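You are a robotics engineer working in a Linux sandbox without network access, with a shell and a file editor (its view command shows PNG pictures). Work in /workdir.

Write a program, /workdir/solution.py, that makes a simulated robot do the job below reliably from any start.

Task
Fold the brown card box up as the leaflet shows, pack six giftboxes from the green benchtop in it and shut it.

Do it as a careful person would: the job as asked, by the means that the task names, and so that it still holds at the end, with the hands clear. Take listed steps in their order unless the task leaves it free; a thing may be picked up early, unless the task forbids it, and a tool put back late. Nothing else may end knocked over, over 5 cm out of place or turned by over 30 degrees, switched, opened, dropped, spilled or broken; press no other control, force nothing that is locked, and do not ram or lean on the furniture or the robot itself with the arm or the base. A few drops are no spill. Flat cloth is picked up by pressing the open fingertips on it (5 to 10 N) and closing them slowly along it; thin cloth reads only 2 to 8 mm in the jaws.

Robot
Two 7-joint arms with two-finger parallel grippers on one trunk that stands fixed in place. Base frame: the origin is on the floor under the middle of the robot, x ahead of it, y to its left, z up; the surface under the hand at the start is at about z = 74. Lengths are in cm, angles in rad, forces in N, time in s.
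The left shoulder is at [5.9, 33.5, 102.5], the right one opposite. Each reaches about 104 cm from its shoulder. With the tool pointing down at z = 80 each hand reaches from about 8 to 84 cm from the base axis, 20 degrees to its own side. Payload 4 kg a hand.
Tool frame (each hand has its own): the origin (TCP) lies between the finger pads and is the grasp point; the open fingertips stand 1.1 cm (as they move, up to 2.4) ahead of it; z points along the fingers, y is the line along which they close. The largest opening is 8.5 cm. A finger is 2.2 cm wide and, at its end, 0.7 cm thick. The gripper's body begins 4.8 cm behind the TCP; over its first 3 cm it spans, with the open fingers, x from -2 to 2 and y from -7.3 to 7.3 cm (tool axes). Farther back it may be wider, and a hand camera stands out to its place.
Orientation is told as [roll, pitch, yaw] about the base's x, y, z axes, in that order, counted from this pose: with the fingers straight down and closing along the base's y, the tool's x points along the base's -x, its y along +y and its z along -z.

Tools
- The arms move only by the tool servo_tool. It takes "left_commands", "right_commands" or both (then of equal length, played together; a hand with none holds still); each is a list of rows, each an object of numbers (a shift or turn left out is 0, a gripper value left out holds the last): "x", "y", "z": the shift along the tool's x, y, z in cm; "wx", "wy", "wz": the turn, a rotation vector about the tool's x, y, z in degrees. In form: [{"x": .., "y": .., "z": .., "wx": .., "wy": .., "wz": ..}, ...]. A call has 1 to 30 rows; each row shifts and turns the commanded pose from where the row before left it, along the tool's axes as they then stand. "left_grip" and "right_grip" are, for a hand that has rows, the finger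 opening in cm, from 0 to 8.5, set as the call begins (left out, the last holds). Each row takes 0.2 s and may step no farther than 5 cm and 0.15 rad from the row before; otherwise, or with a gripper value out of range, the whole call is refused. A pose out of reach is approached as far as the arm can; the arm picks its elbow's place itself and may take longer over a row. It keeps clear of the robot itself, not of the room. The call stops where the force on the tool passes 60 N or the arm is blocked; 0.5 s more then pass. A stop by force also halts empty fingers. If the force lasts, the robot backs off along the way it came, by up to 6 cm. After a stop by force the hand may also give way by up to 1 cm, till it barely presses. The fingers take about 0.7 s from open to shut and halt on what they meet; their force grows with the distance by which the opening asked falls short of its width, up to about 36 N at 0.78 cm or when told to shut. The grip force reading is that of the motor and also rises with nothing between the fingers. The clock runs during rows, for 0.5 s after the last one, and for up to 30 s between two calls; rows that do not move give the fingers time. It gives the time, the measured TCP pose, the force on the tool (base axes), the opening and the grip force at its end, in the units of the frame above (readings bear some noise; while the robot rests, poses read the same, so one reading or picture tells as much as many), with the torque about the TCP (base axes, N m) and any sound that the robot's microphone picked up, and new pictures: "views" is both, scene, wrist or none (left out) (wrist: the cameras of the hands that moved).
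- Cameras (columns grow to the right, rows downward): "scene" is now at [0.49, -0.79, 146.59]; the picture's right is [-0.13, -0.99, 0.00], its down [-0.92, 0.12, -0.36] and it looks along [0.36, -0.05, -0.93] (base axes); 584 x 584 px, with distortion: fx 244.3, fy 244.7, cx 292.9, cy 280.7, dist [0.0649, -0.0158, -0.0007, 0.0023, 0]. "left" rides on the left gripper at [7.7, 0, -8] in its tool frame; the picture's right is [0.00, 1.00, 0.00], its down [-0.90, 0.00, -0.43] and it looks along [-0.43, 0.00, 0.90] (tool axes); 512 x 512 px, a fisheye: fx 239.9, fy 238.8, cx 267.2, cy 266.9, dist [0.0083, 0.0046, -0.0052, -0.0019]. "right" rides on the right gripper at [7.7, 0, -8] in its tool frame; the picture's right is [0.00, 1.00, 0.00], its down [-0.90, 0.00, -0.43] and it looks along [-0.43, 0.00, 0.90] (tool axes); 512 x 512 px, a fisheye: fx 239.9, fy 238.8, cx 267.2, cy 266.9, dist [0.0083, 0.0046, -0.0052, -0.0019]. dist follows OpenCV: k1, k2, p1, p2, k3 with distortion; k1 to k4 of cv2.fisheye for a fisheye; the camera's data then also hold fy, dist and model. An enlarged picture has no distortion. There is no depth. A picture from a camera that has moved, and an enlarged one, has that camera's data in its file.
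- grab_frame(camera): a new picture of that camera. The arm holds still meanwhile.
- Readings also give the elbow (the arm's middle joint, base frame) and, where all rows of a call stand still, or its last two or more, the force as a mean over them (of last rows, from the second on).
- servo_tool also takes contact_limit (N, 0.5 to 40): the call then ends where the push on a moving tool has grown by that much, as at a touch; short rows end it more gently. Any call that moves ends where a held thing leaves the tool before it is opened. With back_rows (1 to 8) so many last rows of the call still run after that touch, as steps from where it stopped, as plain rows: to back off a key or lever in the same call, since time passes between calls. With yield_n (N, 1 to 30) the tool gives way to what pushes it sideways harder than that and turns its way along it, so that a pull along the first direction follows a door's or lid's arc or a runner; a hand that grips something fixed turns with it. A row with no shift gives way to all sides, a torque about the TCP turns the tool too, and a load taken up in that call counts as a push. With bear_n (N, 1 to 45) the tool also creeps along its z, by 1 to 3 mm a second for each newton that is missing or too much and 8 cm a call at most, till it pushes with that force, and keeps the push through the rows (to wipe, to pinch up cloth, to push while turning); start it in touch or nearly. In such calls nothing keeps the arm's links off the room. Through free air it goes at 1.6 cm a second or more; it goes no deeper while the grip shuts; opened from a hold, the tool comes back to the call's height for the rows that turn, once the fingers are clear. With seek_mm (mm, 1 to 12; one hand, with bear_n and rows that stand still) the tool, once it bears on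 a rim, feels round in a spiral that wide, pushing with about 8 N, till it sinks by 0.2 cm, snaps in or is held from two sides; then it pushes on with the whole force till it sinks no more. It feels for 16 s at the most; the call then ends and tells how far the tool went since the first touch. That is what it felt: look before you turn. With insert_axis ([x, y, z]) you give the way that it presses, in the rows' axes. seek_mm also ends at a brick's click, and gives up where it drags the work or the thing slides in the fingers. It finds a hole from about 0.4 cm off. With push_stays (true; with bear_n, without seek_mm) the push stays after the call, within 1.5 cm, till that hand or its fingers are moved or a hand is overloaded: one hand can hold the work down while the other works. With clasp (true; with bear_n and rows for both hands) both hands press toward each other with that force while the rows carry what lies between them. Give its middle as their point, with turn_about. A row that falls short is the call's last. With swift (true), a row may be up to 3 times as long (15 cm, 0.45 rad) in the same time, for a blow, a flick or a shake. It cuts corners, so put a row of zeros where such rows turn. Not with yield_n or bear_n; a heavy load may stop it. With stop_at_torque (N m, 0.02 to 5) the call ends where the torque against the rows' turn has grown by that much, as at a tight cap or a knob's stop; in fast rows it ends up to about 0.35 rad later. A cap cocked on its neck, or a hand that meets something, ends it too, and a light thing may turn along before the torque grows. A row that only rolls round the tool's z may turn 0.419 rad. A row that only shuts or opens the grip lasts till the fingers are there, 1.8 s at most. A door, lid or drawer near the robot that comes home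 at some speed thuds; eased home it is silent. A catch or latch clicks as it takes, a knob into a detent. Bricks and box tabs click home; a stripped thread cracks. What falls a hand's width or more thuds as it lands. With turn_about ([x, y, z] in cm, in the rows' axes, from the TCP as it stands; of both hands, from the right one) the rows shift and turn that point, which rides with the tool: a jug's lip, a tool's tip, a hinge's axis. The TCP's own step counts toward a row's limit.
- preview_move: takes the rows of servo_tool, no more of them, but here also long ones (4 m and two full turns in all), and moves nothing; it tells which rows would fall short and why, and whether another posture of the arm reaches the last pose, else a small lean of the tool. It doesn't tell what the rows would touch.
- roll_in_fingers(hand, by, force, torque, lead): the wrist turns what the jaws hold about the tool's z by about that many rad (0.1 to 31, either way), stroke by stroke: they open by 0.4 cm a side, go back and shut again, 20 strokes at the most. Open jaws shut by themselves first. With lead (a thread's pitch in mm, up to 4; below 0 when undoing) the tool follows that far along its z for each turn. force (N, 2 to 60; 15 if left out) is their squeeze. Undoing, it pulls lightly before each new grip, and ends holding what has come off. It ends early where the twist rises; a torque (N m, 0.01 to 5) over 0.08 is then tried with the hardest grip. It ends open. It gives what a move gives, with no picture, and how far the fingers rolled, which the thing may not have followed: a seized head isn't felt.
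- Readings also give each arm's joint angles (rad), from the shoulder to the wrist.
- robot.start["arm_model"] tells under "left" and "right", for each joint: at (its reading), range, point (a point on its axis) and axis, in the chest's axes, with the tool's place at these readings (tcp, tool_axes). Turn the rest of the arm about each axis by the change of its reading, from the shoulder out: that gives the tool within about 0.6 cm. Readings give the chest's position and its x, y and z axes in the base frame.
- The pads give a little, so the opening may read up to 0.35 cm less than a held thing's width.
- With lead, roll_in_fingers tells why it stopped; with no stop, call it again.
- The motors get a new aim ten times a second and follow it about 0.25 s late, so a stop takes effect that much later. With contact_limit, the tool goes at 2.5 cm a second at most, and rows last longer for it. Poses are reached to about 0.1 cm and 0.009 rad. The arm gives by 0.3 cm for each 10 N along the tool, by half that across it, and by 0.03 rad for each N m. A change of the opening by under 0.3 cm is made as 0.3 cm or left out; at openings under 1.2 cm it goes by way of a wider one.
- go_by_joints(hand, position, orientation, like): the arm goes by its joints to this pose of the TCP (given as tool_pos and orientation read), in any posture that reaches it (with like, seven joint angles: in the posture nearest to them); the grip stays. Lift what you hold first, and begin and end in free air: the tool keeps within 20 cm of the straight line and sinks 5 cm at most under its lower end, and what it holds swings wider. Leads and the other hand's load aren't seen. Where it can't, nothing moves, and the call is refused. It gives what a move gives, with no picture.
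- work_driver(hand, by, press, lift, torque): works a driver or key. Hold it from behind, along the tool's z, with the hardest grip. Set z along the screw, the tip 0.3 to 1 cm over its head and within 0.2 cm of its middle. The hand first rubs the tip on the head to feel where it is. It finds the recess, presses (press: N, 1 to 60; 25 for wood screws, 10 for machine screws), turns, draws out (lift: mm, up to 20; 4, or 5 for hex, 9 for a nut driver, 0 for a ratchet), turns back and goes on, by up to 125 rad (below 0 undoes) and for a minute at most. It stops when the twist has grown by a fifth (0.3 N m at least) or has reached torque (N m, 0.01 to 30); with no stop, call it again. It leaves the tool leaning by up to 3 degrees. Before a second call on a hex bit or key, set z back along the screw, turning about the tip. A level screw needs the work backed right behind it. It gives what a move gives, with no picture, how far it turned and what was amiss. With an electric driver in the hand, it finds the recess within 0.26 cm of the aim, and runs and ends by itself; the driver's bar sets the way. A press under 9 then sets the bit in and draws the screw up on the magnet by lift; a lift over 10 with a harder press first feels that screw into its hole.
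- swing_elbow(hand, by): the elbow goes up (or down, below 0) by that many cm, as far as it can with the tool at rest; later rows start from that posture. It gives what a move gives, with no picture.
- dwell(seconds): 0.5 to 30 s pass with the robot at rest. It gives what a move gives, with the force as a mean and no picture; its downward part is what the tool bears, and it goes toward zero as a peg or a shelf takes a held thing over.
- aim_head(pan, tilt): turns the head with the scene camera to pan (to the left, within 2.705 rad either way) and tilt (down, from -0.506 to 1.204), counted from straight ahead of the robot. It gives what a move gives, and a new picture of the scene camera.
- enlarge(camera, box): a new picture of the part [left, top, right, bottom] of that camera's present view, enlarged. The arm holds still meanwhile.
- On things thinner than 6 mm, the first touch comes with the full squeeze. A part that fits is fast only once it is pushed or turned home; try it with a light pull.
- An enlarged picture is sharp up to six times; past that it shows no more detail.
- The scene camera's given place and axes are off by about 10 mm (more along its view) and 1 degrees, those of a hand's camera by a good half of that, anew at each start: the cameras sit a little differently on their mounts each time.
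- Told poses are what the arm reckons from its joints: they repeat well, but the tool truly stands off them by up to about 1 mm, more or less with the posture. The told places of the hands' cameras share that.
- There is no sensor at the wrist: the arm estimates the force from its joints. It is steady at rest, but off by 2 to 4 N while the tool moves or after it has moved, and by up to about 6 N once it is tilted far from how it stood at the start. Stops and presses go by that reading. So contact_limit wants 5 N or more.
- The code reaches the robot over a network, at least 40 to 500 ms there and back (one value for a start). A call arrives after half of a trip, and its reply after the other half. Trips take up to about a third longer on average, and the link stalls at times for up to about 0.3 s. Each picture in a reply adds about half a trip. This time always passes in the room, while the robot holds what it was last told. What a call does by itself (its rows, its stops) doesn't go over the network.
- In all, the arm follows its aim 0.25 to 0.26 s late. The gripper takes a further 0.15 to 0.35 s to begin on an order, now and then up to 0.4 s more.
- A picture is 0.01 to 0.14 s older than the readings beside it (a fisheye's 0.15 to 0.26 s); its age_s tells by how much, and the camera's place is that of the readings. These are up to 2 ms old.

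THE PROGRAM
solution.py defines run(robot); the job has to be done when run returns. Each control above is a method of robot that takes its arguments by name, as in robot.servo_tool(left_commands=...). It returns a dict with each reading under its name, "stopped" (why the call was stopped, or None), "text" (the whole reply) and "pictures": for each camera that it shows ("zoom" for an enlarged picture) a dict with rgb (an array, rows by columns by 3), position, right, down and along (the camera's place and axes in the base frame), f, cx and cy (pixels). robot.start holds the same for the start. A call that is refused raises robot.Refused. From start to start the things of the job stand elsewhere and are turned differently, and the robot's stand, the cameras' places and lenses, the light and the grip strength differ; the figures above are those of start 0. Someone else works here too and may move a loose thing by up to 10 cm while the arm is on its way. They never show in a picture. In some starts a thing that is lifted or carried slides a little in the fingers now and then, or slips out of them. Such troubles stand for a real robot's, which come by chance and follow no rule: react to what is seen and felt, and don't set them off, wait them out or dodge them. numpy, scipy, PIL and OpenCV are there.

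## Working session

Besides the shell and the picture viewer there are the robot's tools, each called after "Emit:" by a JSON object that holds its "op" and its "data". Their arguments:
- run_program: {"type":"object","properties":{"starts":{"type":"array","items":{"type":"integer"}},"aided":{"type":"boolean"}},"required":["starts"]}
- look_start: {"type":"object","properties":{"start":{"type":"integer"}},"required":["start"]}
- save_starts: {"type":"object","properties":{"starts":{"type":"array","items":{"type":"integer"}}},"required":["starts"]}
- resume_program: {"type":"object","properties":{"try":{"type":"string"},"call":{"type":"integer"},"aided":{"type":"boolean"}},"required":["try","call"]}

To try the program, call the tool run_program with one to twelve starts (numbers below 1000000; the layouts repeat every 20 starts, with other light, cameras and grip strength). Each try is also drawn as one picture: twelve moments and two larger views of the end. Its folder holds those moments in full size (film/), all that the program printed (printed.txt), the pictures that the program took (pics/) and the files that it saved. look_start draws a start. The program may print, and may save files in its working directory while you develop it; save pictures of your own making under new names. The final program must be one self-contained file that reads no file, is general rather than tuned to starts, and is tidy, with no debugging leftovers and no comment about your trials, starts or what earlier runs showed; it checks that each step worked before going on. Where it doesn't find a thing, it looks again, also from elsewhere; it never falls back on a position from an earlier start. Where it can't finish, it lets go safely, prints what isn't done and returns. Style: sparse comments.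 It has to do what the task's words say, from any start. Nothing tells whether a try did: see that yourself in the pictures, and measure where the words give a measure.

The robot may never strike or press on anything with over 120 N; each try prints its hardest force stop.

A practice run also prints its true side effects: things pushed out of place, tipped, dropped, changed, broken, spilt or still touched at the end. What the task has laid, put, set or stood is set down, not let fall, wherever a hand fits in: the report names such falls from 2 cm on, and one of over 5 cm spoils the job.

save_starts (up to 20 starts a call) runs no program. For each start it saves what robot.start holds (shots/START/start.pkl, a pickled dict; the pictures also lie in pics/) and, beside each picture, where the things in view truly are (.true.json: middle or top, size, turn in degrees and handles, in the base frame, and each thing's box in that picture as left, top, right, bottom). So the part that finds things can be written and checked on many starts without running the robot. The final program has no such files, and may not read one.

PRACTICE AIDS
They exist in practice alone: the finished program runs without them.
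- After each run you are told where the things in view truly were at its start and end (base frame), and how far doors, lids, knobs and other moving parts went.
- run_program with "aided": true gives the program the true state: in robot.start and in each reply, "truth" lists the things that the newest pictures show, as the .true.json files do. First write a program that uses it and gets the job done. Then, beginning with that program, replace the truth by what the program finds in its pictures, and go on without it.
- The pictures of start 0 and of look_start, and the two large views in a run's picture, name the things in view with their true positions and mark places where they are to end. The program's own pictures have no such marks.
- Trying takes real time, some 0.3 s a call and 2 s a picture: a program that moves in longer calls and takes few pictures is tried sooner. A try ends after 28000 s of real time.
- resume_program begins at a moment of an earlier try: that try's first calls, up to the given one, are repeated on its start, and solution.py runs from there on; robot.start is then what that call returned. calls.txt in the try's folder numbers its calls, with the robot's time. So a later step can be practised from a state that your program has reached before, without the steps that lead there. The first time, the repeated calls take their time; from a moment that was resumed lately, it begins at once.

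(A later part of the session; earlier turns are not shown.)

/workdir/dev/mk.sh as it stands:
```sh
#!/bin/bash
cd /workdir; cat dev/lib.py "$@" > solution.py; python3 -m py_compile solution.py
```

```bash
cd /workdir; sed -n 1,330p src/c_job.py
```

```text
TRIES = 4
SLOTS = [(u, v) for u in (3.1, -2.4) for v in (5.9, 0, -5.9)]
FOOTPRINT = vec(*[(u, v) for u in (-2.1, 0, 2.1) for v in (-2.1, 0, 2.1)], *mirrored((-1.1, 3.4), (1.1, 3.4)))


class Job:
    def __init__(self, robot):
        self.arms = Arms(robot)
        self.eyes = Eyes(robot, self.arms)
        self.box = self.eyes.box
        self.holder = self.home = None
        self.set_frame()

    # Looking and holding

    def set_frame(self):
        self.arms.origin = vec(self.box['x'], self.box['y'], self.box['z'])
        self.arms.axes = rot(Z, self.box['yaw'])

    def local(self, points):
        return (points - self.arms.origin) @ self.arms.axes

    def place(self, gift):
        u, v, _ = self.local(vec(gift['x'], gift['y'], gift['z']))
        return u, v, gift['yaw'] - self.box['yaw']

    def clearance(self, spots, gifts):
        """Room between spots (u, v) and these giftboxes."""
        room = 9.0
        for u, v, yaw in map(self.place, gifts):
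            out = np.abs((np.asarray(spots) - (u, v)) @ rot(Z, yaw)[:2, :2]) - GIFT / 2
            room = min(room, out.max(1).min())
        return room

    def headroom(self):
        return max(10, max(s[..., 2].max() for s in box_slabs(self.box)) - self.box['z'] + 1.5)

    def park(self, hands, u, higher=0):
        z = self.headroom()

        def perch(h, u, fwd):
            return {h: [(vec(u, 15 * h, z + 2 + higher), aim(fwd, 12 * h))]}

        options = [(u - nearer, fwd) for nearer in (0, 4, 8) for fwd in (0, 10)]
        self.arms.play({h: [self.arms.lifted(h, z)] + 3 * perch(*self.arms.choose(
            [(h, *option) for option in options], perch))[h] for h in hands})

    def look(self, *free, u):
        self.holder = None
        for higher in (0, 10, 20):
            self.park(BOTH, u, higher)
            self.eyes.grab()
            if self.eyes.track(free, wide=higher > 0):
                self.set_frame()
                return self.eyes.find_gifts()
        raise GiveUp('the box is not to be seen')

    def glance(self):
        """Make sure, from where the hands are, that the box is still in its place."""
        before = dict(self.box)
        self.eyes.grab()
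        found = self.eyes.track()
        self.set_frame()
        if not found or apart(self.box, before, 0.2) > 1.5:
            raise Blocked('the box has moved')

    def hold(self, h, u, v, fwd=0, newtons=34):
        R, z = aim(fwd, 20 * h), self.headroom()
        self.arms.move(h, [self.arms.lifted(h, z), ((u, v, z), R)], grip=0)
        self.holder = h
        self.arms.press(h, (u, v, CARD), R, newtons)
        self.glance()

    def retreat(self):
        """Let go of the card and draw back, the hand that holds the box down last."""
        arms = self.arms
        for h in sorted(BOTH, key=lambda h: h == self.holder):
            tip, R = arms.pose(h)
            if tip[2] < self.headroom():
                grip = min(arms.width(h) + 1.5, 8.5) if arms.width(h) > arms.grip[h] + 0.1 else None
                with suppress(Blocked):
                    arms.move(h, [(tip, R)] * 4 + [(tip - 7 * R[:, 2], R)], grip=grip, step=1.5)

    def view(self, u, v, z, fwd, side, yaw):
        with suppress(Blocked):
            self.arms.play({h: [((u, v * h, z), aim(fwd, side * h, yaw * h))] * 3 for h in BOTH}, grip=0)
        return self.eyes.grab()

    def survey(self):
        """Measure the blank, the bench's height, and how the cameras sit on the hands."""
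        arms, eyes = self.arms, self.eyes
        if self.home is None and not eyes.track(wide=True):
            self.view(0, 18, 30, 0, 0, 0)
            if not eyes.track(wide=True):
                raise Blocked('no blank in view')
        self.set_frame()
        self.home = arms.origin
        views = [self.view(10, 14, 13, 12, 25, -25), self.view(2, 13, 13, 0, 5, 70), self.view(8, 14, 16, 0, 12, 0)]
        if not (eyes.track() and eyes.calibrate(sum(views, []), z=1)):
            raise Blocked('the views disagree')
        self.set_frame()
        heights = []
        for h in BOTH:
            R = aim(0, 15 * h)
            arms.move(h, [((1, 6 * h, 10), R)])
            heights.append(arms.press(h, (1, 6 * h, CARD), R, 12))
            self.park([h], 8)
        self.box['z'] += np.mean(heights) - 0.2
        eyes.calibrate(sum(views, []))
        self.set_frame()
        self.home = arms.origin
        for eyes.shots in views:
            eyes.find_gifts()

    # Sides and wings

    def panel_paths(self, h, u, hinge, length, fwd):
        """Fingertip poses that lift a flat panel by its edge, and that bend it over."""
        root, out = vec(u, hinge * h, 0), Y * h
        lift = Z * 1.1 * abs(cs(fwd)[1])

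        def flat(gap, z, lean=0):
            return root + out * (length + gap) + Z * z + lift, aim(fwd, lean * h)

        def under(a, r, lean, push=0.0, dz=0.0):
            (c, s), R = cs(a), aim(fwd, lean * h)
            v, z = r * c + HALF * s - 0.06 * push * c, HALF + r * s - HALF * c - 0.03 * push * s + dz
            return root + out * v + Z * z + lift + R[:, 1] * 0.6 * h, R

        def over(a):
            (c, s), R = cs(a), aim(fwd, ramp(a, [90, 150], [30, 10]) * h)
            normal, spot = out * s - Z * c, root + Z * HALF + (length - 0.6) * (out * c + Z * s)
            return spot + normal * (HALF + stand_off(normal, R) - 0.3), R

        return flat, under, over

    def raise_panel(self, h, name, places, hinge, length, top):
        def paths(u, fwd):
            flat, under, over = self.panel_paths(h, u, hinge, length, fwd)
            return {h: [flat(2.3, 0), flat(1.5, 0, 20), under(45, length, 30), over(top)],
                    -h: [((u, -3.5 * h, 0), aim(fwd, -20 * h))]}

        def room(u):
            spots = [(u + du, (hinge + length + dv) * h) for du in (-1.2, 0, 1.2) for dv in (0, 1.2, 2.4, 3.6)]
            return min(self.clearance(spots, self.eyes.gifts), 0.5)

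        arms, places = self.arms, sorted(places, key=room, reverse=True)
        u, fwd = arms.choose([(u, fwd) for fwd in (0, -10, 10) for u in places], paths)
        flat, under, over = self.panel_paths(h, u, hinge, length, fwd)
        self.hold(-h, u, -3.5 * h, fwd, 42)
        if self.box[name] < 15:
            # Coming down over the card and sliding out moves any giftbox that lies too close.
            arms.move(h, [flat(-1.2, self.headroom()), flat(-1.2, 2.5)], grip=0)
            arms.move(h, [flat(-1.2, 0.75), flat(2.3, 0.75), flat(1.2, 0.75)], step=0.8)
            arms.move(h, [flat(1.05, -0.15), flat(-0.8, -0.15)], step=0.4)
            arms.move(h, [under(a, length - 0.1, ramp(a, [8, 30], [0, 20]), 21, ramp(a, [0, 20, 60], [-0.1, -0.15, -0.3]))
                          for a in np.linspace(2, 60, 29)])
            arms.move(h, [under(42, length + 0.1, 20), flat(1.55, 1.6, 20), flat(1.35, 0.38, 20)], step=0.7)
        else:
            arms.move(h, [flat(1.55, self.headroom(), 20), flat(1.55, 2.5, 20), flat(1.35, 0.38, 20)], grip=0, step=2)
        arms.move(h, [flat(0.25, 0.38, 20)] + [
            under(a, length - 0.6, ramp(a, [20, 45], [20, 30]), dz=ramp(a, [20, 60], [-0.45, -0.3]))
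            for a in range(24, 61, 4)], step=0.4)
        # A crease springs back a long way, and less after it has been held.
        arms.move(h, [over(a) for a in np.linspace(70, top, 18)])
        arms.wait(8)
        tip, R = over(75)
        arms.move(h, [over(a) for a in np.linspace(top, 75, 12)] + [(tip + 1.5 * h * Y, R)])
        self.box[name] = 90

    def raise_side(self, h):
        self.raise_panel(h, NAME[h] + ' side', (0, 1.5, -1.5, 3, -3, 4.5, -4.5), BASE_V, 3.9, 153)
        self.box.update({NAME[h] + ' front ear': -18, NAME[h] + ' back ear': -18})

    def raise_wing(self, h):
        self.raise_panel(h, NAME[h] + ' lid wing', (17.5, 19, 16, 20.5), WING_V, 3.0, 155)

    # Ears

    def fold_ear(self, h, end, top=160):
        def sweep(a, inward, z=0.65):
            c, s = cs(a)
            along, normal = vec(end * c, -h * s, 0), vec(end * s, h * c, 0)
            tip = vec(end * EAR_U, 10.2 * h, z) + 3.2 * along + (HALF + 1.1 * abs(s) + 1.3 * abs(c)) * normal
            return tip, aim(0, -h * max(inward, ramp(a, [90, 140], [0, 8])))

        arms = self.arms
        inward, = arms.choose([(0,), (8,), (14,)], lambda lean: {h: [sweep(a, lean) for a in (-24, 30, 90)]})
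        entry, R = vec(5.5 * end, (12.5 + 3.5 * cs(inward)[1]) * h, 0.65), sweep(-24, inward)[1]
        arms.move(h, [arms.lifted(h, 6.5), (entry + 6 * Z, R), (entry + 2 * Z, R)], grip=0, step=2.5)
        arms.move(h, [(entry, R)] + [sweep(a, inward) for a in np.linspace(-24, top, 22)], step=0.8)
        arms.wait(5)
        arms.move(h, [sweep(a, inward) for a in np.linspace(top, 65, 12)[1:]] + [sweep(65, inward, 6.5)], step=1.5)

    def fold_ears(self, h):
        self.hold(-h, 0, -3.5 * h)
        for end, name in ((1, ' back ear'), (-1, ' front ear')):
            if self.box[NAME[h] + name] < 80:
                self.fold_ear(h, end)
                self.box[NAME[h] + name] = 90

    # Tilting the box by its sides, so that the bench bends a crease

    def tilt_poses(self, end, angles, lean, shifts, place=0.0, back=0.0):
        pivot, R = vec(end * BASE_U, 0, HALF), aim(end * lean)
        grasp = vec(place, 0, 1.3 if lean < 42 else 1.9) - back * R[:, 2] - pivot
        return {h: [(pivot + rot(Y, end * a) @ grasp + vec(shift, h * BASE_V, -ramp(a, [0, 15], [0, 0.2])),
                     rot(Y, end * a) @ R) for a, shift in zip(angles, np.broadcast_to(shifts, len(angles)))]
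                for h in BOTH}

    def take_sides(self, end, angle, lean, place=0.0):
        above, near, on = (self.tilt_poses(end, [angle], lean, 0, place, back) for back in (8, 0.3, 0))
        self.arms.play({h: above[h] * 3 for h in BOTH}, grip=3.6)
        self.glance()
        self.arms.play(near, step=1, contact_limit=15)
        self.arms.play({h: on[h] * 4 for h in BOTH}, grip=0)
        if not all(0.12 < self.arms.width(h) < 0.7 for h in BOTH):
            raise Blocked('missed the sides')

    def swing(self, paths):
        """Carry the box along both hands' paths; if that is stopped, take it back the way it came."""
        try:
            self.arms.play(paths, carrying=True)
        except Blocked:
            reached = np.argmin([np.linalg.norm(tip - self.arms.pose(1)[0]) for tip, _ in paths[1]])
            self.arms.play({h: path[reached::-1] for h, path in paths.items()})
            raise

    def leave_sides(self, end, angle, lean, shift, place=0.0):
        above, near = (self.tilt_poses(end, [angle], lean, shift, place, back) for back in (8, 0.3))
        self.arms.play({h: near[h] * 3 for h in BOTH}, grip=3)
        self.arms.play(above, step=2)
        self.box['x'], self.box['y'] = (self.arms.origin + self.arms.axes[:, 0] * shift)[:2]
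        self.set_frame()

    def lift_front(self, top=72):
        def paths(lean, shift, count=5):
            angles = np.linspace(0, top, count)
            return self.tilt_poses(-1, angles, lean, shift * (angles / top) ** 1.5)

        lean, shift = self.arms.choose([(a, s) for a in (30, 20, 40, 10, 50) for s in (8, 4, 12, 0)], paths)
        self.take_sides(-1, 0, lean)
        self.swing(paths(lean, shift, 20))
        self.arms.wait(8)
        self.arms.play({h: path[::-1] for h, path in paths(lean, shift, 20).items()})
        self.leave_sides(-1, 0, lean, 0)
        self.box.update({'front wall': 36, 'left side': 89, 'right side': 89})

    # The double front wall

    def front_paths(self, h, limit, side):
        """Poses that crease the wall top and that roll the inner wall in; the wrist stays behind u = limit."""
        def turn(u, lean):
            lean = min(lean, np.degrees(np.arcsin(np.clip((u - limit) / 33.4, 0, 1))))
            return aim(lean, side * h, 90 * h), lean

        def shut(u, z):
            R, lean = turn(u, 25)
            return vec(u - ramp(u, [-14, -9], [0.04, 0]) * (25 - lean), 0, z), R

        def bend(a):
            # Sliding toward the crease keeps the front wall from tipping in onto the ears.
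            c, s = cs(a)
            along, normal = vec(s, 0, c), vec(-c, 0, s)
            spot = vec(-7.3, 0, RIM) + ramp(a, [20, 85], [3.6, 2.7]) * along
            R, _ = turn(spot[0] - 1, 25)
            return spot + normal * (HALF + stand_off(normal, R) - ramp(a, [0, 60], [-0.3, 0.35])), R

        def pad(u, z, lean, opening=4.2):
            """The far pad's tip at (u, z); with the opening below 0, the near pad's."""
            R, lean = turn(u - opening / 2, lean)
            return vec(u, 0, z) - opening / 2 * vec(cs(lean)[0], 0, cs(lean)[1]), R

        return shut, bend, pad

    def lock_front(self):
        def paths(h, limit, side):
            shut, bend, pad = self.front_paths(h, limit, side)
            return {h: [shut(-16.5, 2.6), shut(-16.5, 9), shut(-8.3, 6.9), pad(-10, 9, 30), pad(-5, 5, 30)],
                    -h: [((4, -3 * h, 0), aim(-15, -20 * h))]}

        arms = self.arms
        h, limit, side = arms.choose(
            [(h, limit, side) for limit in (-31, -27, -24, -21) for side in (0, -8, 8) for h in BOTH], paths)
        shut, bend, pad = self.front_paths(h, limit, side)
        self.hold(-h, 4, -3 * h, -15, 36)
        arms.move(h, [((-8, 10 * h, 13), shut(-16.5, 9)[1]), shut(-12, 12)], grip=0)
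        if self.box['front wall'] < 68:
            arms.heard = ''

        if self.box['inner wall'] == 0:
            arms.move(h, [shut(-16.5, 10), shut(-16.5, 2.6)])
            arms.move(h, [shut(*spot) for spot in ((-14.3, 2.8), (-12.8, 4), (-11.2, 5.2), (-9.9, 6.1))], step=0.5)
            arms.move(h, [bend(a) for a in range(0, 91, 3)], step=0.5)
            arms.wait(8)
            arms.move(h, [bend(a) for a in np.linspace(90, 40, 9)[1:]] + [shut(-7.5, 8.5), shut(-10.5, 9.5)], step=0.8)
            arms.move(h, [pad(-10.3, 9.5, 30), pad(-10, 6.6, 30)], grip=4.2, step=1.5)
            arms.move(h, [pad(u, z, 30) for u, z in ((-7.5, 6.6), (-5.2, 5.8), (-4.2, 5.05), (-3.85, 4.3))], step=0.4)
        else:
            # An inner wall that has sprung out again is curled already; the near pad stands the front wall up.
            arms.move(h, [pad(-12.5, z, 30, -7.5) for z in (8, 8, 2.3)], grip=7.5, step=1.5)
            for opening in (7.5, 6.4, 5.3, 4.2):
                arms.move(h, [pad(-7.6, 2.2, 30, -opening)] * 2, grip=opening, step=0.4)
        arms.move(h, [pad(-3.75, 3.2, 25)], step=0.3)
        self.box.update({'front wall': 90, 'wall top': 90, 'inner wall': 90})
        if arms.width(h) > 4.6:
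            raise Blocked('a finger gave way')

        # The tabs only scrape over the base if the inner wall is pinched by its very edge.
        R = pad(0, 0, 0)[1]
        arms.move(h, [pad(-4.2, 2.3, 0, 3.3)], grip=3.3, step=0.3)
        for pull in (0.1, 0.4, 0.7):
            arms.move(h, [pad(-4.15, 0.35, 0, 3.3)] * 3, grip=3.3, step=0.3)
            for opening in (2.6, 1.9, 1.3, 0):
                u = -7.3 + max(opening, 0.9) / 2 - pull * (opening < 2)
                arms.move(h, [((u, 0, 0.4 + 1.1 * abs(cs(side)[1])), R)] * 4, grip=opening, step=0.3)
            if arms.width(h) < 1.15:
                break
        arms.move(h, [((-6.7, 0, 0.7), R)] * 3, grip=1.3)
        arms.move(h, [((-6.7, 0, 0.9), R)] * 3 + [((-6.8, 0, 7), R)], grip=2.5, step=1)
        for v in (0, 5 * h):
            if arms.heard.count('click') < 2:
                arms.move(h, [((-6.5, v, 6.5), R)] * 3 + [((-6.5, v, 4.8), R)], grip=0)
                arms.move(h, [((-6.5, v, 2.8), R)] * 3, step=0.15)
                arms.move(h, [((-6.5, v, 7), R)], step=0.5)
        if arms.heard.count('click') < 2:
            raise Blocked('the tabs did not click')
```

```bash
cd /workdir; sed -n 330,620p src/c_job.py
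```

```text
    # Back wall and lid flap

    def raise_back(self, top=88, stay=47):
        """Tilting the tray up bends the back wall, and leaves the lid flat on the bench for its wings."""
        begin = self.box['tilt'] if self.box['tilt'] > 8 else 0

        def paths(lean, shift, place, count=6):
            angles = np.linspace(begin, top, count)
            return self.tilt_poses(1, angles, lean, shift * np.minimum((angles - begin) / 50, 1), place)

        # The further the hands end up leaning, the further they must keep from whatever stands behind the blank.
        ahead = -self.local(self.home)[0]
        options = [(lean, shift - ahead, place) for shift in (-8, -12, -16, -19) for lean in (35, 45, 25, 15)
                   for place in (1, 3) if shift + 33.4 * cs(top - lean)[1] < 20]
        lean, shift, place = self.arms.choose(options, paths)
        self.take_sides(1, begin, lean, place)
        self.swing(paths(lean, shift, place, 20))
        self.arms.wait(8)
        self.arms.play(self.tilt_poses(1, np.linspace(top, stay, 12), lean, shift, place))
        self.leave_sides(1, stay, lean, shift, place)
        self.box.update({'tilt': 43, 'back wall': 43})

    def lower_tray(self):
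        arms, angle, home = self.arms, self.box['tilt'], self.local(self.home)[0]

        def later(shift, h):
            return {k: [(tip + X * shift, R) for tip, R in path] for k, path in self.shut_reach(h).items()}

        shift, _ = arms.choose([(home + s, h) for s in (0, -2, -4, -5.5, -7) for h in BOTH], later)

        def paths(lean, place, count=4):
            shares = np.linspace(0, 1, count)
            return self.tilt_poses(1, angle * (1 - shares), lean, shift * np.minimum(1.2 * shares, 1), place)

        lean, place = arms.choose([(lean, place) for lean in (25, 35, 15, 5) for place in (1, 3)], paths)
        self.take_sides(1, angle, lean, place)
        self.swing(paths(lean, place, 16))
        self.leave_sides(1, 0, lean, shift, place)
        self.box['tilt'] = 0

    def flap_crease(self, back, lid=0.0):
        return vec(BASE_U, 0, HALF) + sum(n * vec(cs(a)[0], 0, cs(a)[1]) for n, a in ((WALL, back), (LID, back + lid)))

    def fold_flap(self, bend=100):
        """Pinching the sloping flap with an upright hand bends it; a twist bends it further."""
        arms, crease = self.arms, self.flap_crease(self.box['back wall'], self.box['lid'])
        twist = bend + self.box['back wall'] + self.box['lid'] - 90

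        def on(h, side, lean, gap):
            R = rot(Y, -lean) @ aim(0, side * h, 90 * h)
            return crease + rot(Y, -lean) @ Z * (gap + 1.1 * cs(side)[1]), R

        h, side = arms.choose([(h, side) for side in (0, 10, 18) for h in BOTH],
                              lambda h, side: {h: [on(h, side, 0, 5), on(h, side, twist, 0)]})
        arms.move(-h, [((8, -22 * h, 17), aim(0, -15 * h))])
        tip, R = on(h, side, 0, 5)
        arms.move(h, [(tip + vec(-5, 8 * h, 2), R)] + [(tip, R)] * 3, grip=6, step=2)
        self.glance()
        arms.move(h, [on(h, side, 0, -0.1)], step=1.5)
        for opening, gap in ((3, 0.1), (1.5, 0.4), (0, 0.6)):
            arms.move(h, [on(h, side, 0, gap)] * 3, grip=opening)
        arms.move(h, [on(h, side, a, 0.6) for a in np.r_[np.linspace(0, twist, 12), np.linspace(twist, 8, 10)]])
        arms.move(h, [on(h, side, 8, 0.6)] * 3 + [on(h, side, 8, 6)], grip=3)
        self.box['lid flap'] = 52

    # Packing

    def plan_grasp(self, gift):
        """The room that the best grasp has, its hand, turn and pitch, and the slot to go to."""
        u, v, yaw = self.place(gift)
        h, others = 1 if v > 0 else -1, [g for g in self.eyes.gifts if apart(g, gift) > 2]
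        slot = max(sorted(SLOTS, key=lambda s: -s[1] * h), key=lambda s: min(self.clearance(FOOTPRINT + s, others), 0))
        slabs = box_slabs(self.box) + [s for g in others for s in gift_slabs(g)]
        points = self.local(np.vstack([s.reshape(-1, 3) for s in slabs]))
        points = points[points[:, 2] > 0.6]

        def paths(turn, pitch):
            R = rot(Z, turn) @ aim(pitch)
            return {h: [((u, v, z), R) for z in (0.6, 5, 9)] + [((min(u, slot[0]), v, 5), R), ((*slot, 0.8), aim(pitch))]}

        def room(turn, pitch):
            return min(0.5, *(hand_room(vec(*tip), R, GIFT + 1.1, points) for tip, R in paths(turn, pitch)[h][:4]))

        least = ramp(gift['x'], [45, 70], [-50, -15])  # the wrist's roll ends here
        turns = sorted((t for t in yaw % 90 + vec(-180, -90, 0, 90) if least < (t + self.box['yaw']) * h < 150), key=abs)
        rooms = {(turn, pitch): room(turn, pitch) for pitch in (0, -12, 12, -22, 22) for turn in turns}
        turn, pitch = self.arms.choose([o for o in rooms if rooms[o] > max(rooms.values()) - 0.25], paths)
        return rooms[turn, pitch], h, turn, pitch, slot

    def drag_out(self, gift):
        """Slide a giftbox away from the box, to where the hand fits round it."""
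        u, v, _ = self.place(gift)
        h = 1 if v > 0 else -1
        R = aim(0, 25 * h)
        self.arms.move(h, [((u, v, self.headroom()), R)], grip=0)
        self.arms.press(h, (u, v, GIFT_HEIGHT), R, 8)
        tip, R = self.arms.pose(h, True)
        self.arms.move(h, [(tip + 4 * h * Y, R), (tip + 4 * h * Y + 4 * Z, R)], step=0.6)

    def pack_one(self, gift):
        arms, eyes = self.arms, self.eyes
        room, h, turn, pitch, slot = self.plan_grasp(gift)
        if room < 0 and not in_tray(self.box, (gift['x'], gift['y'])):
            return self.drag_out(gift)
        (u, v, yaw), held = self.place(gift), aim(pitch)
        R, depth = rot(Z, turn) @ held, 0.5 + 1.1 * abs(cs(pitch)[1])
        arms.move(h, [((u, v, self.headroom()), R)] + [((u, v, 7), R)] * 3, grip=GIFT + 1.1)
        self.glance()
        eyes.forget(gift)
        gift = min(eyes.find_gifts(), key=partial(apart, gift), default=None)
        if gift is None or np.hypot(*np.subtract(self.place(gift)[:2], (u, v))) > 1.5:
            raise Blocked('the giftbox has moved')
        u, v, seen_yaw = self.place(gift)
        R, z = rot(Z, turn + (seen_yaw - yaw + 45) % 90 - 45) @ held, gift['z'] - self.box['z'] + depth
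        arms.move(h, [((u, v, 4.5), R)])
        arms.move(h, [((u, v, z), R)], step=0.5, contact_limit=10)
        arms.move(h, [((u, v, z), R)] * 4, grip=GIFT - 0.3)
        if arms.width(h) < GIFT - 0.17:
            raise Blocked('missed the giftbox')
        eyes.forget(gift)
        try:
            self.carry(h, R, held, slot, depth)
        finally:
            if arms.width(h) > GIFT - 0.17:
                self.set_down(h, depth)

    def carry(self, h, R, held, slot, depth):
        """Take a giftbox round the lid's wing and just over the side, and line it up with its slot."""
        arms, z = self.arms, depth + RIM + 0.65
        u, v, _ = arms.pose(h)[0]
        arms.move(h, [((u, v, z), R)], step=1.2, carrying=True)
        arms.move(h, [((min(u, slot[0]), v, z), R)] + [((*slot, z), held)] * 3, step=2.5, carrying=True)
        self.eyes.grab()
        self.eyes.track()
        self.set_frame()
        tip, R = arms.pose(h)
        x, y, bottom = arms.origin + arms.axes @ (tip - depth * Z)
        guess = {'x': x, 'y': y, 'z': bottom, 'yaw': np.degrees(np.arctan2(*(arms.axes @ R)[:2, 1] * (-1, 1))), 'pitch': 0.0}
        gift, filled, _ = fit_gift([s for s in self.eyes.shots if s.hand == h], self.box, guess, z=0.2, pitch=4, yaw=1)
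        slid = self.local(vec(gift['x'], gift['y'], 0))[0] - tip[0] if filled > 0.4 else 0
        arms.move(h, [((slot[0] - slid, slot[1], z), held)], step=1.5, carrying=True)

    def set_down(self, h, depth):
        tip, R = self.arms.pose(h, True)
        with suppress(Blocked):
            self.arms.move(h, [((*tip[:2], depth), R)], step=0.4, carrying=True, contact_limit=8)
        tip = self.arms.pose(h)[0] + 0.1 * Z
        self.arms.move(h, [(tip, R)] * 3 + [(tip + 6 * Z, R)], grip=GIFT + 0.6, step=1.5)

    def pack(self):
        def astray(gift):
            if min(np.hypot(*np.subtract(self.place(gift)[:2], slot)) for slot in SLOTS) < 1.5:
                return False
            return not in_tray(self.box, (gift['x'], gift['y'])) or self.plan_grasp(gift)[0] > 0

        def order(gift):
            return not in_tray(self.box, (gift['x'], gift['y'])), -self.plan_grasp(gift)[0], abs(self.place(gift)[0] - 3)

        for _ in range(2 * GIFTS + TRIES):
            for u in (-6, 16, 4):
                if len(self.eyes.gifts) < GIFTS:
                    self.view(u, 22, self.headroom() + 4, 0, 5, 70)
                    self.eyes.find_gifts()
            gifts = list(filter(astray, self.eyes.gifts))
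            if not gifts:
                break
            try:
                self.pack_one(min(gifts, key=order))
            except Blocked:
                self.retreat()
            self.look(u=6)
        packed = sum(in_tray(self.box, (g['x'], g['y'])) for g in self.eyes.gifts)
        if packed < GIFTS:
            raise GiveUp(f'only {packed} giftboxes are in the box')

    # Shutting

    def shut_reach(self, h, fwd=20):
        return {h: [(vec(23.5, h, 8.3), aim(0, 25 * h)), (vec(20, 0, 12), aim(0, 18 * h)), (vec(10, -3 * h, 3), DOWN)],
                -h: [(vec(-7.8, -1.5 * h, 4), aim(fwd, -12 * h)), (vec(-11, -3 * h, 11), aim(12, -20 * h))]}

    def shut(self):
        arms = self.arms
        h, fwd = arms.choose([(h, fwd) for fwd in (20, 12) for h in BOTH], self.shut_reach)
        holding, tucking = aim(fwd, -12 * h), aim(12, -20 * h)
        lid, flap = self.box['lid'], self.box['lid flap']
        slope = min(self.box['back wall'] + lid, 140)

        def behind(a):
            back, R = min(a - lid, 90), aim(ramp(a, [60, 100], [0, -5]), 25 * h)
            c, s = cs(max(a, 90) - 90)
            return self.flap_crease(back, a - back) + 1.8 * vec(s, 0, -c) + HALF * vec(c, 0, s) + vec(1.1, h, 0), R

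        def on_flap(rise, bend, gap=0.0):
            c, s = cs(rise - bend)
            spot = self.flap_crease(90, 90 - rise) + 1.9 * vec(-c, 0, s) + (HALF + gap) * vec(s, 0, c)
            return spot + tucking[:, 0] * 1.1 - 3 * h * Y

        # One hand holds the tray by its front wall while the other swings the lid over.
        arms.move(-h, [((-7.7, -12 * h, self.headroom()), holding)] + [((-7.7, -1.5 * h, 7), holding)] * 3, grip=0)
        self.glance()
        arms.move(-h, [((-7.7, -1.5 * h, 4.8), holding)])
        arms.move(-h, [((-7.9, -1.5 * h, 3.1), holding)] * 2, step=0.2)
        self.holder = -h
        tip, R = behind(slope)
        arms.move(h, [(tip + vec(1.6, 5 * h, 10), R), (tip + vec(1.6, 0, 6), R), (tip + vec(1.6, 0, -0.3), R)], grip=0)
        arms.move(h, [behind(a) for a in np.linspace(slope, 152, 32)], step=1.2)

        # The first takes the lid over by its flap, and the other backs the box up.
        self.holder = None
        arms.move(-h, [((-7.9, -1.5 * h, 5), holding), ((-10.8, -3 * h, 6), tucking), ((-11, -3 * h, 11), tucking),
                       (on_flap(28, flap, 1.4), tucking)], step=2)
        arms.move(-h, [(on_flap(28, flap), tucking), (on_flap(25, flap + 4), tucking)], step=0.3)
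        tip, R = behind(152)
        arms.move(h, [(tip + vec(1, 0, 3), R), ((10.5, h, 14), R)])
        arms.move(h, [((10.5, -3 * h, 10), DOWN), ((10, -3 * h, 3), DOWN), ((8.6, -3 * h, 3), DOWN)], grip=8.5, step=1.5)

        # Only the flap's spring against the inner wall keeps the lid down.
        give = vec(0, 0, 0)
        for rise, bend in ((22, 66), (20, 77), (18, 87), (17, 95), (16.5, 101), (16, 102), (13, 102), (10.5, 100)):
            tip = on_flap(rise, bend) + give
            arms.move(-h, [(tip, tucking)] * 2, step=0.3)
            give = tip - arms.pose(-h)[0] + X * (arms.pose(h)[0][0] - BASE_U - HALF - 1.1)
        tip = arms.pose(-h)[0]
        arms.move(-h, [(tip + vec(-0.4, 0, 0.1), tucking), (tip + vec(-2, 0, 0.3), tucking)], step=0.15)
        arms.move(-h, [((-9, -2 * h, 10), tucking), ((-4, -2 * h, 10), tucking), ((-4, -2 * h, 7), tucking)], step=1.5)
        arms.move(-h, [((-4, -2 * h, 4.35), tucking)] * 3, step=0.3)
        arms.move(-h, [((-4, -2 * h, 9), tucking)], step=1.5)
        arms.move(h, [((11, -3 * h, 3.5), DOWN), ((11, -3 * h, 11), DOWN)], step=1.5)
        self.box.update({'back wall': 88, 'lid': 92, 'lid flap': 88})

    # The whole job

    def steps(self):
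        """What each step is for, what it does, the angles to be seen after it, and from which u they are seen."""
        yield 'find the blank', self.survey, {}, 8
        for h in BOTH:
            yield f'fold the {NAME[h]} side up', partial(self.raise_side, h), {NAME[h] + ' side': (79, 100)}, 6
        for h in BOTH:
            ears = {NAME[h] + end: (76, 125) for end in (' front ear', ' back ear')}
            yield f'fold the {NAME[h]} ears in', partial(self.fold_ears, h), ears, 6
        yield 'fold the front wall up', self.lift_front, {'front wall': (24, 100)}, 4
        yield 'lock the inner wall', self.lock_front, {'front wall': (80, 100)}, 6
        yield 'fold the back wall', self.raise_back, {'tilt': (25, 62)}, 16
        for h in BOTH:
            yield f'fold the {NAME[h]} wing in', partial(self.raise_wing, h), {NAME[h] + ' lid wing': (84, 115)}, 16
        yield 'set the tray down', self.lower_tray, {'tilt': (-9, 9), 'back wall': (20, 70)}, 12
        yield 'fold the flap in', self.fold_flap, {'back wall': (20, 70), 'lid flap': (38, 85)}, 12
        yield 'pack the giftboxes', self.pack, {'back wall': (20, 70)}, 10
        yield 'shut the lid', self.shut, {'back wall': (75, 100), 'lid': (80, 115)}, 4

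    def ensure(self, action, goal, u):
        for _ in range(TRIES):
            trouble = None
            try:
                action()
            except Blocked as error:
                trouble = error
                self.retreat()
            self.look(*goal, u=u)
            amiss = [name for name, (low, high) in goal.items() if not low <= self.box[name] <= high]
            if not trouble and not amiss:
                return
        raise GiveUp(trouble or f'the {amiss[0]} stands at {self.box[amiss[0]]:.0f} degrees')


def run(robot):
    job = Job(robot)
    steps = list(job.steps())
    try:
        while steps:
            job.ensure(*steps[0][1:])
            del steps[0]
    except (Blocked, GiveUp, robot.Refused) as trouble:
        with suppress(Blocked, robot.Refused):
            job.retreat()
            job.park(BOTH, 8)
        print(f'Not done ({trouble}):', ', '.join(step[0] for step in steps))
```

```bash
cd /workdir; cat src/dbg.py src/mk.sh src/res.py; cat dev/logs.sh; cut -c1-300 src/x_exp.py; cat dev/vs.py dev/off.py; nproc
```

```text
# ---- development hooks ----
import pickle, sys, traceback, time
def log(*a):
    with open('log.txt', 'a') as f:
        f.write(' '.join(map(str, a)) + '\n')
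def fmt(a, n=2):
    return '(' + ' '.join(f'{x:.{n}f}' for x in a) + ')'
TRUE, SEEN, TGIFTS = {}, {}, {}
class Spy:
    def __init__(s, robot):
        s.__dict__.update(robot=robot, n=0, start=robot.start, Refused=robot.Refused, last=robot.start)
        read_truth(robot.start)
    def __getattr__(s, name):
        def call(**kw):
            s.n += 1
            s.last = getattr(s.robot, name)(**kw)
            read_truth(s.last)
            return s.last
        return call
def read_truth(r):
    for t in r.get('truth', []):
        if t['name'] == 'brown card box':
            a = t['tilt']; yaw = t['yaw'] + 90; k = BASE_U * (1 - cs(a)[0])
            SEEN.update(x=t['centre'][0] - k * cs(yaw)[0], y=t['centre'][1] - k * cs(yaw)[1], yaw=yaw, tilt=a)
        elif 'now' in t:
            SEEN[t['name'][15:]] = t['now']
        elif t['name'] == 'giftbox':
            TGIFTS[tuple(t['centre'])] = t
    TRUE.update(SEEN)
GROUPS = (('T', ['tilt']), ('S', ['left side', 'right side']), ('EF', ['left front ear', 'right front ear']), ('EB', ['left back ear', 'right back ear']),
          ('F', ['front wall', 'wall top', 'inner wall']), ('B', ['back wall', 'lid', 'lid flap']), ('W', ['left lid wing', 'right lid wing']))
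def show(seen):
    return ' '.join(tag + ':' + '/'.join(f'{seen[n]:.0f}' if n in seen else '?' for n in names) for tag, names in GROUPS if any(abs(seen.get(n, 0)) > 0.5 for n in names))
def caller(skip):
    f = sys._getframe(2)
    while f.f_code.co_name in skip: f = f.f_back
    return f
_grab, _track, _find, _calib = Eyes.grab, Eyes.track, Eyes.find_gifts, Eyes.calibrate
def d_grab(e):
    SEEN.clear(); TGIFTS.clear(); return _grab(e)
def d_track(e, free=(), wide=False):
    before = dict(e.box); t0 = time.time(); ok = _track(e, free, wide); b = e.box; who = caller(()).f_code.co_name
    pickle.dump(dict(before=before, box=dict(b), seen=dict(SEEN), true=dict(TRUE), gifts=list(TGIFTS.values()), free=free, known=e.gifts, width={h: JOB.arms.width(h) for h in BOTH}), open(f'v{e.robot.n:03d}.pkl', 'wb'))
    o = f'[{e.robot.n}] {who} sh{overlap(e.shots, b, box_slabs)[1]:.2f}'; bad = not ok
    if apart(b, before, 0.2) > 0.7 and not wide: o += f" MOVED{fmt((vec(b['x'] - before['x'], b['y'] - before['y'], 0) @ rot(Z, b['yaw']))[:2], 1)}{b['yaw'] - before['yaw']:+.0f}"
    if 'x' in SEEN:
        d = vec(b['x'] - SEEN['x'], b['y'] - SEEN['y'], 0) @ rot(Z, b['yaw']); dy = b['yaw'] - SEEN['yaw']
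        o += f' err{fmt(d[:2], 1)}{dy:+.1f}'; bad |= who != 'survey' and (np.abs(d).max() > 0.32 or abs(dy) > 1.5)
    o += ''.join(f" {n}={b[n]:.0f}" + (f"({SEEN[n]:.0f})" if n in SEEN else '') for n in free)
    bad |= any(abs(b[n] - SEEN.get(n, b[n])) > 6 for n in free)
    log(('!' if bad else ' ') + o, '|' if free else '', show(SEEN) if free else '', '' if ok else 'LOST')
    return ok
def d_find(e):
    seen = _find(e); bad = []
    for g in seen if TGIFTS and caller(()).f_code.co_name != 'survey' else []:
        p = min(TGIFTS, key=lambda p: np.hypot(p[0] - g['x'], p[1] - g['y'])); d = np.hypot(p[0] - g['x'], p[1] - g['y'])
        if d > 1: bad.append(f"{d:.1f}@{fmt(JOB.place(g), 0)}")
    if bad or len(e.gifts) != 6: log(f'{"!" if bad else " "}[{e.robot.n}] gifts seen {len(seen)} known {len(e.gifts)} true {len(TGIFTS)}', *bad)
    return seen
def d_calib(e, shots, **spread):
    z = e.box['z']; ok = _calib(e, shots, **spread)
    log(f" calib {'' if ok else 'FAILED '}z {z:.2f}>{e.box['z']:.2f}", fmt([overlap([s], e.box, box_slabs)[1] for s in shots]) if spread else ''); return ok
Eyes.grab, Eyes.track, Eyes.find_gifts, Eyes.calibrate = d_grab, d_track, d_find, d_calib
_choose, _play, _retreat, _pack_one, _fit_gift = Arms.choose, Arms.play, Job.retreat, Job.pack_one, fit_gift
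def d_choose(s, options, paths):
    o = _choose(s, options, paths)
    m = min(s.margin(h, *p) for h, path in paths(*o).items() for p in path)
    who = sys._getframe(1).f_code.co_name
    if who not in ('park', 'plan_grasp', '<dictcomp>') and (o is not options[0] or m < 4): log(f'{"!" if m < 1 else " "}  {who} {fmt(o, 1)} room {m:.1f}')
    return o
def d_play(s, paths, grip=None, step=4.0, **kw):
    f = caller(('move', 'press', 'play', '_play')) if 0 else sys._getframe(1)
    while f.f_code.co_name in ('move', 'press'): f = f.f_back
    try:
        _play(s, paths, grip, step, **kw)
    finally:
        with open('moves.txt', 'a') as o:
            o.write(f'[{s.robot.n}] {f.f_code.co_name}:{f.f_lineno} ' + ' | '.join(f"{NAME[h][0]} {fmt(s.pose(h)[0])} d{fmt(s.pose(h, True)[0] - s.pose(h)[0], 1)} F{fmt(s.force(h), 0)} w{s.width(h):.2f}" for h in paths) + ' ' + str(s.reply.get('heard', '')) + '\n')
        extra = [l for l in s.reply['text'].split('\n') if not l.startswith(('left_', 'right_', 'chest', 'head', 't:', 'stops so far')) and 'joints allow a turn' not in l]
        if extra and not (f.f_code.co_name == 'set_down' and 'as was asked' in extra[0]):
            log(f'{" " if "click" in extra[0] else "!"}  [{s.robot.n}] {f.f_code.co_name}:{f.f_lineno}', ' '.join(extra)[:200])
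def d_retreat(j):
    if sys.exc_info()[1]: log('!RETREAT', [f'{f.name}:{f.lineno}' for f in traceback.extract_tb(sys.exc_info()[2]) if f.name not in ('move', 'd_play', 'play', 'check', 'ensure', 'd_pack_one')][-3:], str(sys.exc_info()[1])[:60])
    _retreat(j)
def d_pack_one(j, g):
    r = j.plan_grasp(g); log(f'{"!" if r[0] < 0.3 else " "}  gift {fmt(j.place(g), 0)} room {r[0]:.1f} turn {r[2]:.0f} pitch {r[3]} slot {r[4]}'); _pack_one(j, g)
def fit_gift(shots, box, gift, others=(), **spread):
    out = _fit_gift(shots, box, gift, others, **spread)
    if spread:
        g = out[0]; t = min(TGIFTS, key=lambda p: abs(p[2] - g['z'] - 0.8) + np.hypot(p[0] - g['x'], p[1] - g['y']), default=None)
        loc = lambda x, y, z: fmt((vec(x - gift['x'], y - gift['y'], z - gift['z']) @ rot(Z, box['yaw'])), 1)
        log(f"   held {loc(g['x'], g['y'], g['z'])} p{g['pitch']:.0f} {out[1]:.2f}/{out[2]:.2f}", f"true {loc(t[0], t[1], t[2] - 0.8)} t{TGIFTS[t].get('tilt')}" if t else '')
    return out
Arms.choose, Arms.play, Job.retreat, Job.pack_one = d_choose, d_play, d_retreat, d_pack_one
def run(robot):
    global JOB
    if RESUME: robot.start['pictures'] = {n: dict(rgb=np.full((8, 8, 3), 99), cx=0, cy=0, f=1, right=X, down=Y, along=Z) for n in ('left', 'right')}
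    JOB = Job(Spy(robot)); t0 = time.time()
    try:
        steps = list(JOB.steps())
        if RESUME:
            st = pickle.loads(RESUME)
            JOB.eyes.box.update(st['box']); JOB.eyes.gifts = st['gifts']; JOB.__dict__.update(st['job']); JOB.arms.__dict__.update(st['arms'])
            TRUE.update(st['true']); JOB.arms.robot.n = st['call']; JOB.set_frame()
        for i in STEPS or range(len(steps)):
            log(f'-- step {i} at call {JOB.arms.robot.n}')
            pickle.dump(dict(box=JOB.box, gifts=JOB.eyes.gifts, job={k: v for k, v in JOB.__dict__.items() if k not in ('arms', 'eyes', 'box')}, true=TRUE, call=JOB.arms.robot.n,
                             arms={k: getattr(JOB.arms, k) for k in ('command', 'grip', 'origin', 'axes')}), open(f'state{i}.pkl', 'wb'))
            JOB.ensure(*steps[i][1:])
        log(f'!DONE {JOB.arms.robot.n} calls {time.time() - t0:.0f}s', show(TRUE))
    except Exception:
        log('!CRASH', [f'{f.name}:{f.lineno}' for f in traceback.extract_tb(sys.exc_info()[2])][1:], repr(sys.exc_info()[1]))
        JOB.arms.robot.grab_frame(camera='scene')
STEPS = RESUME = None
def peek(tag=''):
    JOB.eyes.grab(); log('!  peek', tag, show(SEEN))
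#!/bin/bash
cd /workdir/src; cat a_base.py b_eyes.py c_job.py "$@" > ../solution.py; python3 -m py_compile ../solution.py
# usage: res.py RUNDIR STEP [LAST] -> writes x_res.py (state at the start of STEP), prints the call to resume from
import sys, pickle, re
run, step = sys.argv[1], int(sys.argv[2])
last = int(sys.argv[3]) if len(sys.argv) > 3 else 13
st = pickle.load(open(f'/workdir/runs/{run}/state{step}.pkl', 'rb'))
open('/workdir/src/x_res.py', 'w').write(f'\nSTEPS = list(range({step}, {last + 1}))\nRESUME = {pickle.dumps(st)!r}\n')
print('resume at call', st['call'])
#!/bin/bash
# flagged log lines of a run batch
cd /workdir; n=${1:-$(ls -d runs/* | tail -1 | cut -c6-8)}
for d in runs/${n}_*; do echo "== $d"; grep "^!\|MOVED" $d/log.txt | cut -c1-${2:-170} | tail -${3:-14}; done
BOX146 = b'\x80\x04\x95\x17\x03\x00\x00\x00\x00\x00\x00}\x94(\x8c\x03yaw\x94\x8c\x16numpy._core.multiarray\x94\x8c\x06scalar\x94\x93\x94\x8c\x05numpy\x94\x8c\x05dtype\x94\x93\x94\x8c\x02f8\x94\x89\x88\x87\x94R\x94(K\x03\x8c\x01<\x94NNNJ\xff\xff\xff\xffJ\xff\xff\xff\xffK\x00t\x94bC\x08\xb8\xdf=\xcc\x
_st = pickle.loads(RESUME); _st['box'] = pickle.loads(BOX146); _st['call'] = 146
del _st['arms']['command'], _st['arms']['grip']; RESUME = pickle.dumps(_st)
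_mv = Arms.move
CNT = [0]
def x_move(s, h, path, grip=None, step=4.0, **o):
    who = sys._getframe(1).f_code.co_name
    _mv(s, h, path, grip, step, **o)
    if who == 'lock_front':
        CNT[0] += 1
        if CNT[0] > 1: peek(f'{CNT[0]} {fmt(s.pose(h)[0], 1)} w{s.width(h):.2f} F{fmt(s.force(h), 0)}')
        if CNT[0] == 11: raise GiveUp('x')
Arms.move = x_move
# vs.py RUN size cols N[l|r][n=no overlay][v=votes]...
import sys; sys.path.insert(0, '/workdir/dev')
from off import *
run = sys.argv[1]; size = int(sys.argv[2]); ims = []
for a in sys.argv[4:]:
    n = int(a.rstrip('lrnv'))
    for s in shots_at(run, n):
        if 'l' in a and s.hand == -1 or 'r' in a and s.hand == 1: continue
        if 'v' in a: im = cv2.resize(np.dstack([127 + 127 * s.card] * 2 + [127 + 127 * np.maximum(s.card, s.red)]).astype('u1'), (size, size))
        else: im = draw(s, None if 'n' in a else load(run, n)['box'], size=size, lines='n' not in a)
        cv2.putText(im, f"{n}{NAME[s.hand][0]}", (3, 16), 0, 0.6, (0, 255, 255), 1); ims.append(im)
sheet(ims, int(sys.argv[3]))
import pickle, glob, json, time, sys, os
exec(open('/workdir/src/a_base.py').read() + open('/workdir/src/b_eyes.py').read())
W = float(os.environ.get('W', 0))
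def picture(run, n, cam):
    f = f'/workdir/runs/{run}/pics/{n:03d}_{cam}'
    p = {k: np.array(v) if isinstance(v, list) else v for k, v in json.load(open(f + '.json')).items()}
    p['rgb'] = cv2.imread(f + '.png')[..., ::-1]; return p
def load(run, n): return pickle.load(open(f'/workdir/runs/{run}/v{n:03d}.pkl', 'rb'))
def index(run, n):
    """picture numbers of the two grabs that end at call n"""
    calls = [l.split() for l in open(f'/workdir/runs/{run}/calls.txt')]
    k = sum(c[3] == 'grab_frame' for c in calls if c[0].isdigit() and int(c[0]) <= n)
    nums = sorted(int(os.path.basename(f)[:3]) for f in glob.glob(f'/workdir/runs/{run}/pics/*.png') if not os.path.basename(f).startswith('000'))
    return nums[k - 2], nums[k - 1]
def shots_at(run, n):
    a, b = index(run, n) if n else (0, 0)
    w = (load(run, n).get('width') if os.path.exists(f'/workdir/runs/{run}/v{n:03d}.pkl') else None) or {1: W, -1: W}
    return [Shot(h, picture(run, k, NAME[h]), w[h]) for h, k in ((1, a), (-1, b))]
def fresh(): return {**dict.fromkeys(['x', 'y', 'yaw', *PANELS, *MOUNT[1], *MOUNT[-1]], 0.0), 'z': 74.0}
def draw(shot, state, model=None, layer='card', size=None, lines=True):
    model = model or box_slabs
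    im = np.ascontiguousarray(shot.picture['rgb'][..., ::-1]); k = 2; im = cv2.resize(im, None, fx=k, fy=k, interpolation=cv2.INTER_CUBIC)
    if lines:
        sl = model(state); which, n, off = shot.edges(sl, state, layer, 4)
        for s in sl: cv2.polylines(im, [np.round(16 * (k * shot.project(s[1], state) + 0.5)).astype('i4')], True, (255, 0, 0), 1, cv2.LINE_AA, 4)
        mid = shot.project(np.hstack([(s + np.roll(s, -1, 1)) / 2 for s in sl])[which], state)
        for q, o in zip(mid + n * off[:, None], off): cv2.circle(im, tuple(np.round(k * q + 0.5).astype(int).tolist()), 2, (0, 255, 0) if abs(o) < 1 else (0, 0, 255), -1)
    return cv2.resize(im, (size, size), interpolation=cv2.INTER_AREA) if size else im
def sheet(ims, cols):
    while len(ims) % cols: ims.append(ims[0] * 0)
    cv2.imwrite('/workdir/pics/sheet.png', np.vstack([np.hstack(ims[i:i + cols]) for i in range(0, len(ims), cols)]))
2
```

```bash
cd /workdir; python3 src/res.py 042_start3 6 13; src/mk.sh dbg.py x_res.py
```

```text
resume at call 111
```

Emit:
{"op": "resume_program", "data": {"try": "042_start3", "call": 111, "aided": true}}

```text
start 3: the program ran to its end; ended at 821 s after 305 calls; force stops 0; side effects: none; picture: runs/048_start3/film.png
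truly, at the start (base frame, cm): brown card box middle [51.9, -7.4, 74.1], turned -101.0 degrees; giftbox middle [49.1, 14.9, 74.8], turned -68.0 degrees; brown card box inside top [52.1, -7.4, 74.3], turned -101.0 degrees; giftbox middle [68.2, 7.6, 74.8], turned -95.0 degrees; giftbox middle [38.8, 15.4, 74.8], turned -97.0 degrees; giftbox middle [61.5, -26.5, 74.8], turned -87.0 degrees; giftbox middle [46.7, -25.7, 74.8], turned -110.0 degrees; giftbox middle [57.7, -32.7, 74.8], turned -94.0 degrees; brown card box left side middle [54.1, 4.5, 74.1], turned to 0.0 degrees (shut 90.0, open 0.0); brown card box left front ear middle [45.0, 6.2, 74.1], turned to 0.0 degrees (shut 90.0, open 0.0); brown card box left back ear middle [63.0, 2.9, 74.1], turned to 0.0 degrees (shut 90.0, open 0.0); brown card box front wall middle [42.9, -5.7, 74.1], turned to -0.0 degrees (shut 90.0, open 0.0); brown card box wall top middle [40.7, -5.3, 74.1], turned to -0.0 degrees (shut 90.0, open 0.0); brown card box back wall middle [60.9, -9.0, 74.1], turned to -0.0 degrees (shut 90.0, open 0.0); brown card box left lid wing middle [71.6, 0.3, 74.1], turned to 0.0 degrees (shut 90.0, open 0.0); brown card box inner wall middle [38.5, -4.9, 74.1], turned to 0.0 degrees (shut 90.0, open 0.0)
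truly, at the end (base frame, cm): brown card box middle [46.3, -9.9, 74.2], turned -107.0 degrees; brown card box right lid wing middle [43.9, -19.3, 78.1], turned to 90.8 degrees (shut 90.0, open 0.0); brown card box left lid wing middle [49.5, -0.8, 78.1], turned to 92.8 degrees (shut 90.0, open 0.0); brown card box right side middle [43.4, -19.6, 76.1], turned to 91.3 degrees (shut 90.0, open 0.0); brown card box left side middle [49.3, -0.2, 76.1], turned to 91.2 degrees (shut 90.0, open 0.0); brown card box lid middle [47.3, -10.2, 79.5], turned to 82.3 degrees (shut 90.0, open 0.0); brown card box back wall middle [53.3, -12.0, 76.1], turned to 85.3 degrees (shut 90.0, open 0.0); brown card box lid flap middle [40.6, -8.2, 79.4], turned to 85.5 degrees (shut 90.0, open 0.0); brown card box wall top middle [39.8, -7.9, 78.0], turned to 95.2 degrees (shut 90.0, open 0.0); brown card box inner wall middle [40.1, -8.0, 76.1], turned to 83.7 degrees (shut 90.0, open 0.0); brown card box front wall middle [39.4, -7.8, 76.1], turned to 89.2 degrees (shut 90.0, open 0.0); green earring card middle [51.9, -48.4, 77.5], turned -90.0 degrees; yellow earring card middle [57.7, -48.4, 77.5], turned -90.0 degrees; yellow earring card middle [63.5, -48.4, 77.5], turned -90.0 degrees; red earring card middle [51.9, -55.0, 77.5], turned -90.0 degrees; green earring card middle [57.7, -55.0, 77.5], turned -90.0 degrees
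truly, parts that move: brown card box left side turns from 90 (shut) to 0 (open) degrees: 0 at the start, 0 to 91.2 on the way, 91.2 at the end; brown card box left front ear turns from 90 (shut) to 0 (open) degrees: 0 at the start, 0 to 90.1 on the way, 89.5 at the end; brown card box left back ear turns from 90 (shut) to 0 (open) degrees: 0 at the start, 0 to 89.9 on the way, 89.2 at the end; brown card box front wall turns from 90 (shut) to 0 (open) degrees: -0 at the start, -0 to 90.7 on the way, 89.2 at the end; brown card box wall top turns from 90 (shut) to 0 (open) degrees: -0 at the start, -0 to 98.4 on the way, 95.2 at the end; brown card box back wall turns from 90 (shut) to 0 (open) degrees: -0 at the start, -0.1 to 90.5 on the way, 85.3 at the end; brown card box left lid wing turns from 90 (shut) to 0 (open) degrees: 0 at the start, 0 to 159.7 on the way, 92.8 at the end; brown card box inner wall turns from 90 (shut) to 0 (open) degrees: 0 at the start, 0 to 108.4 on the way, 83.7 at the end
```

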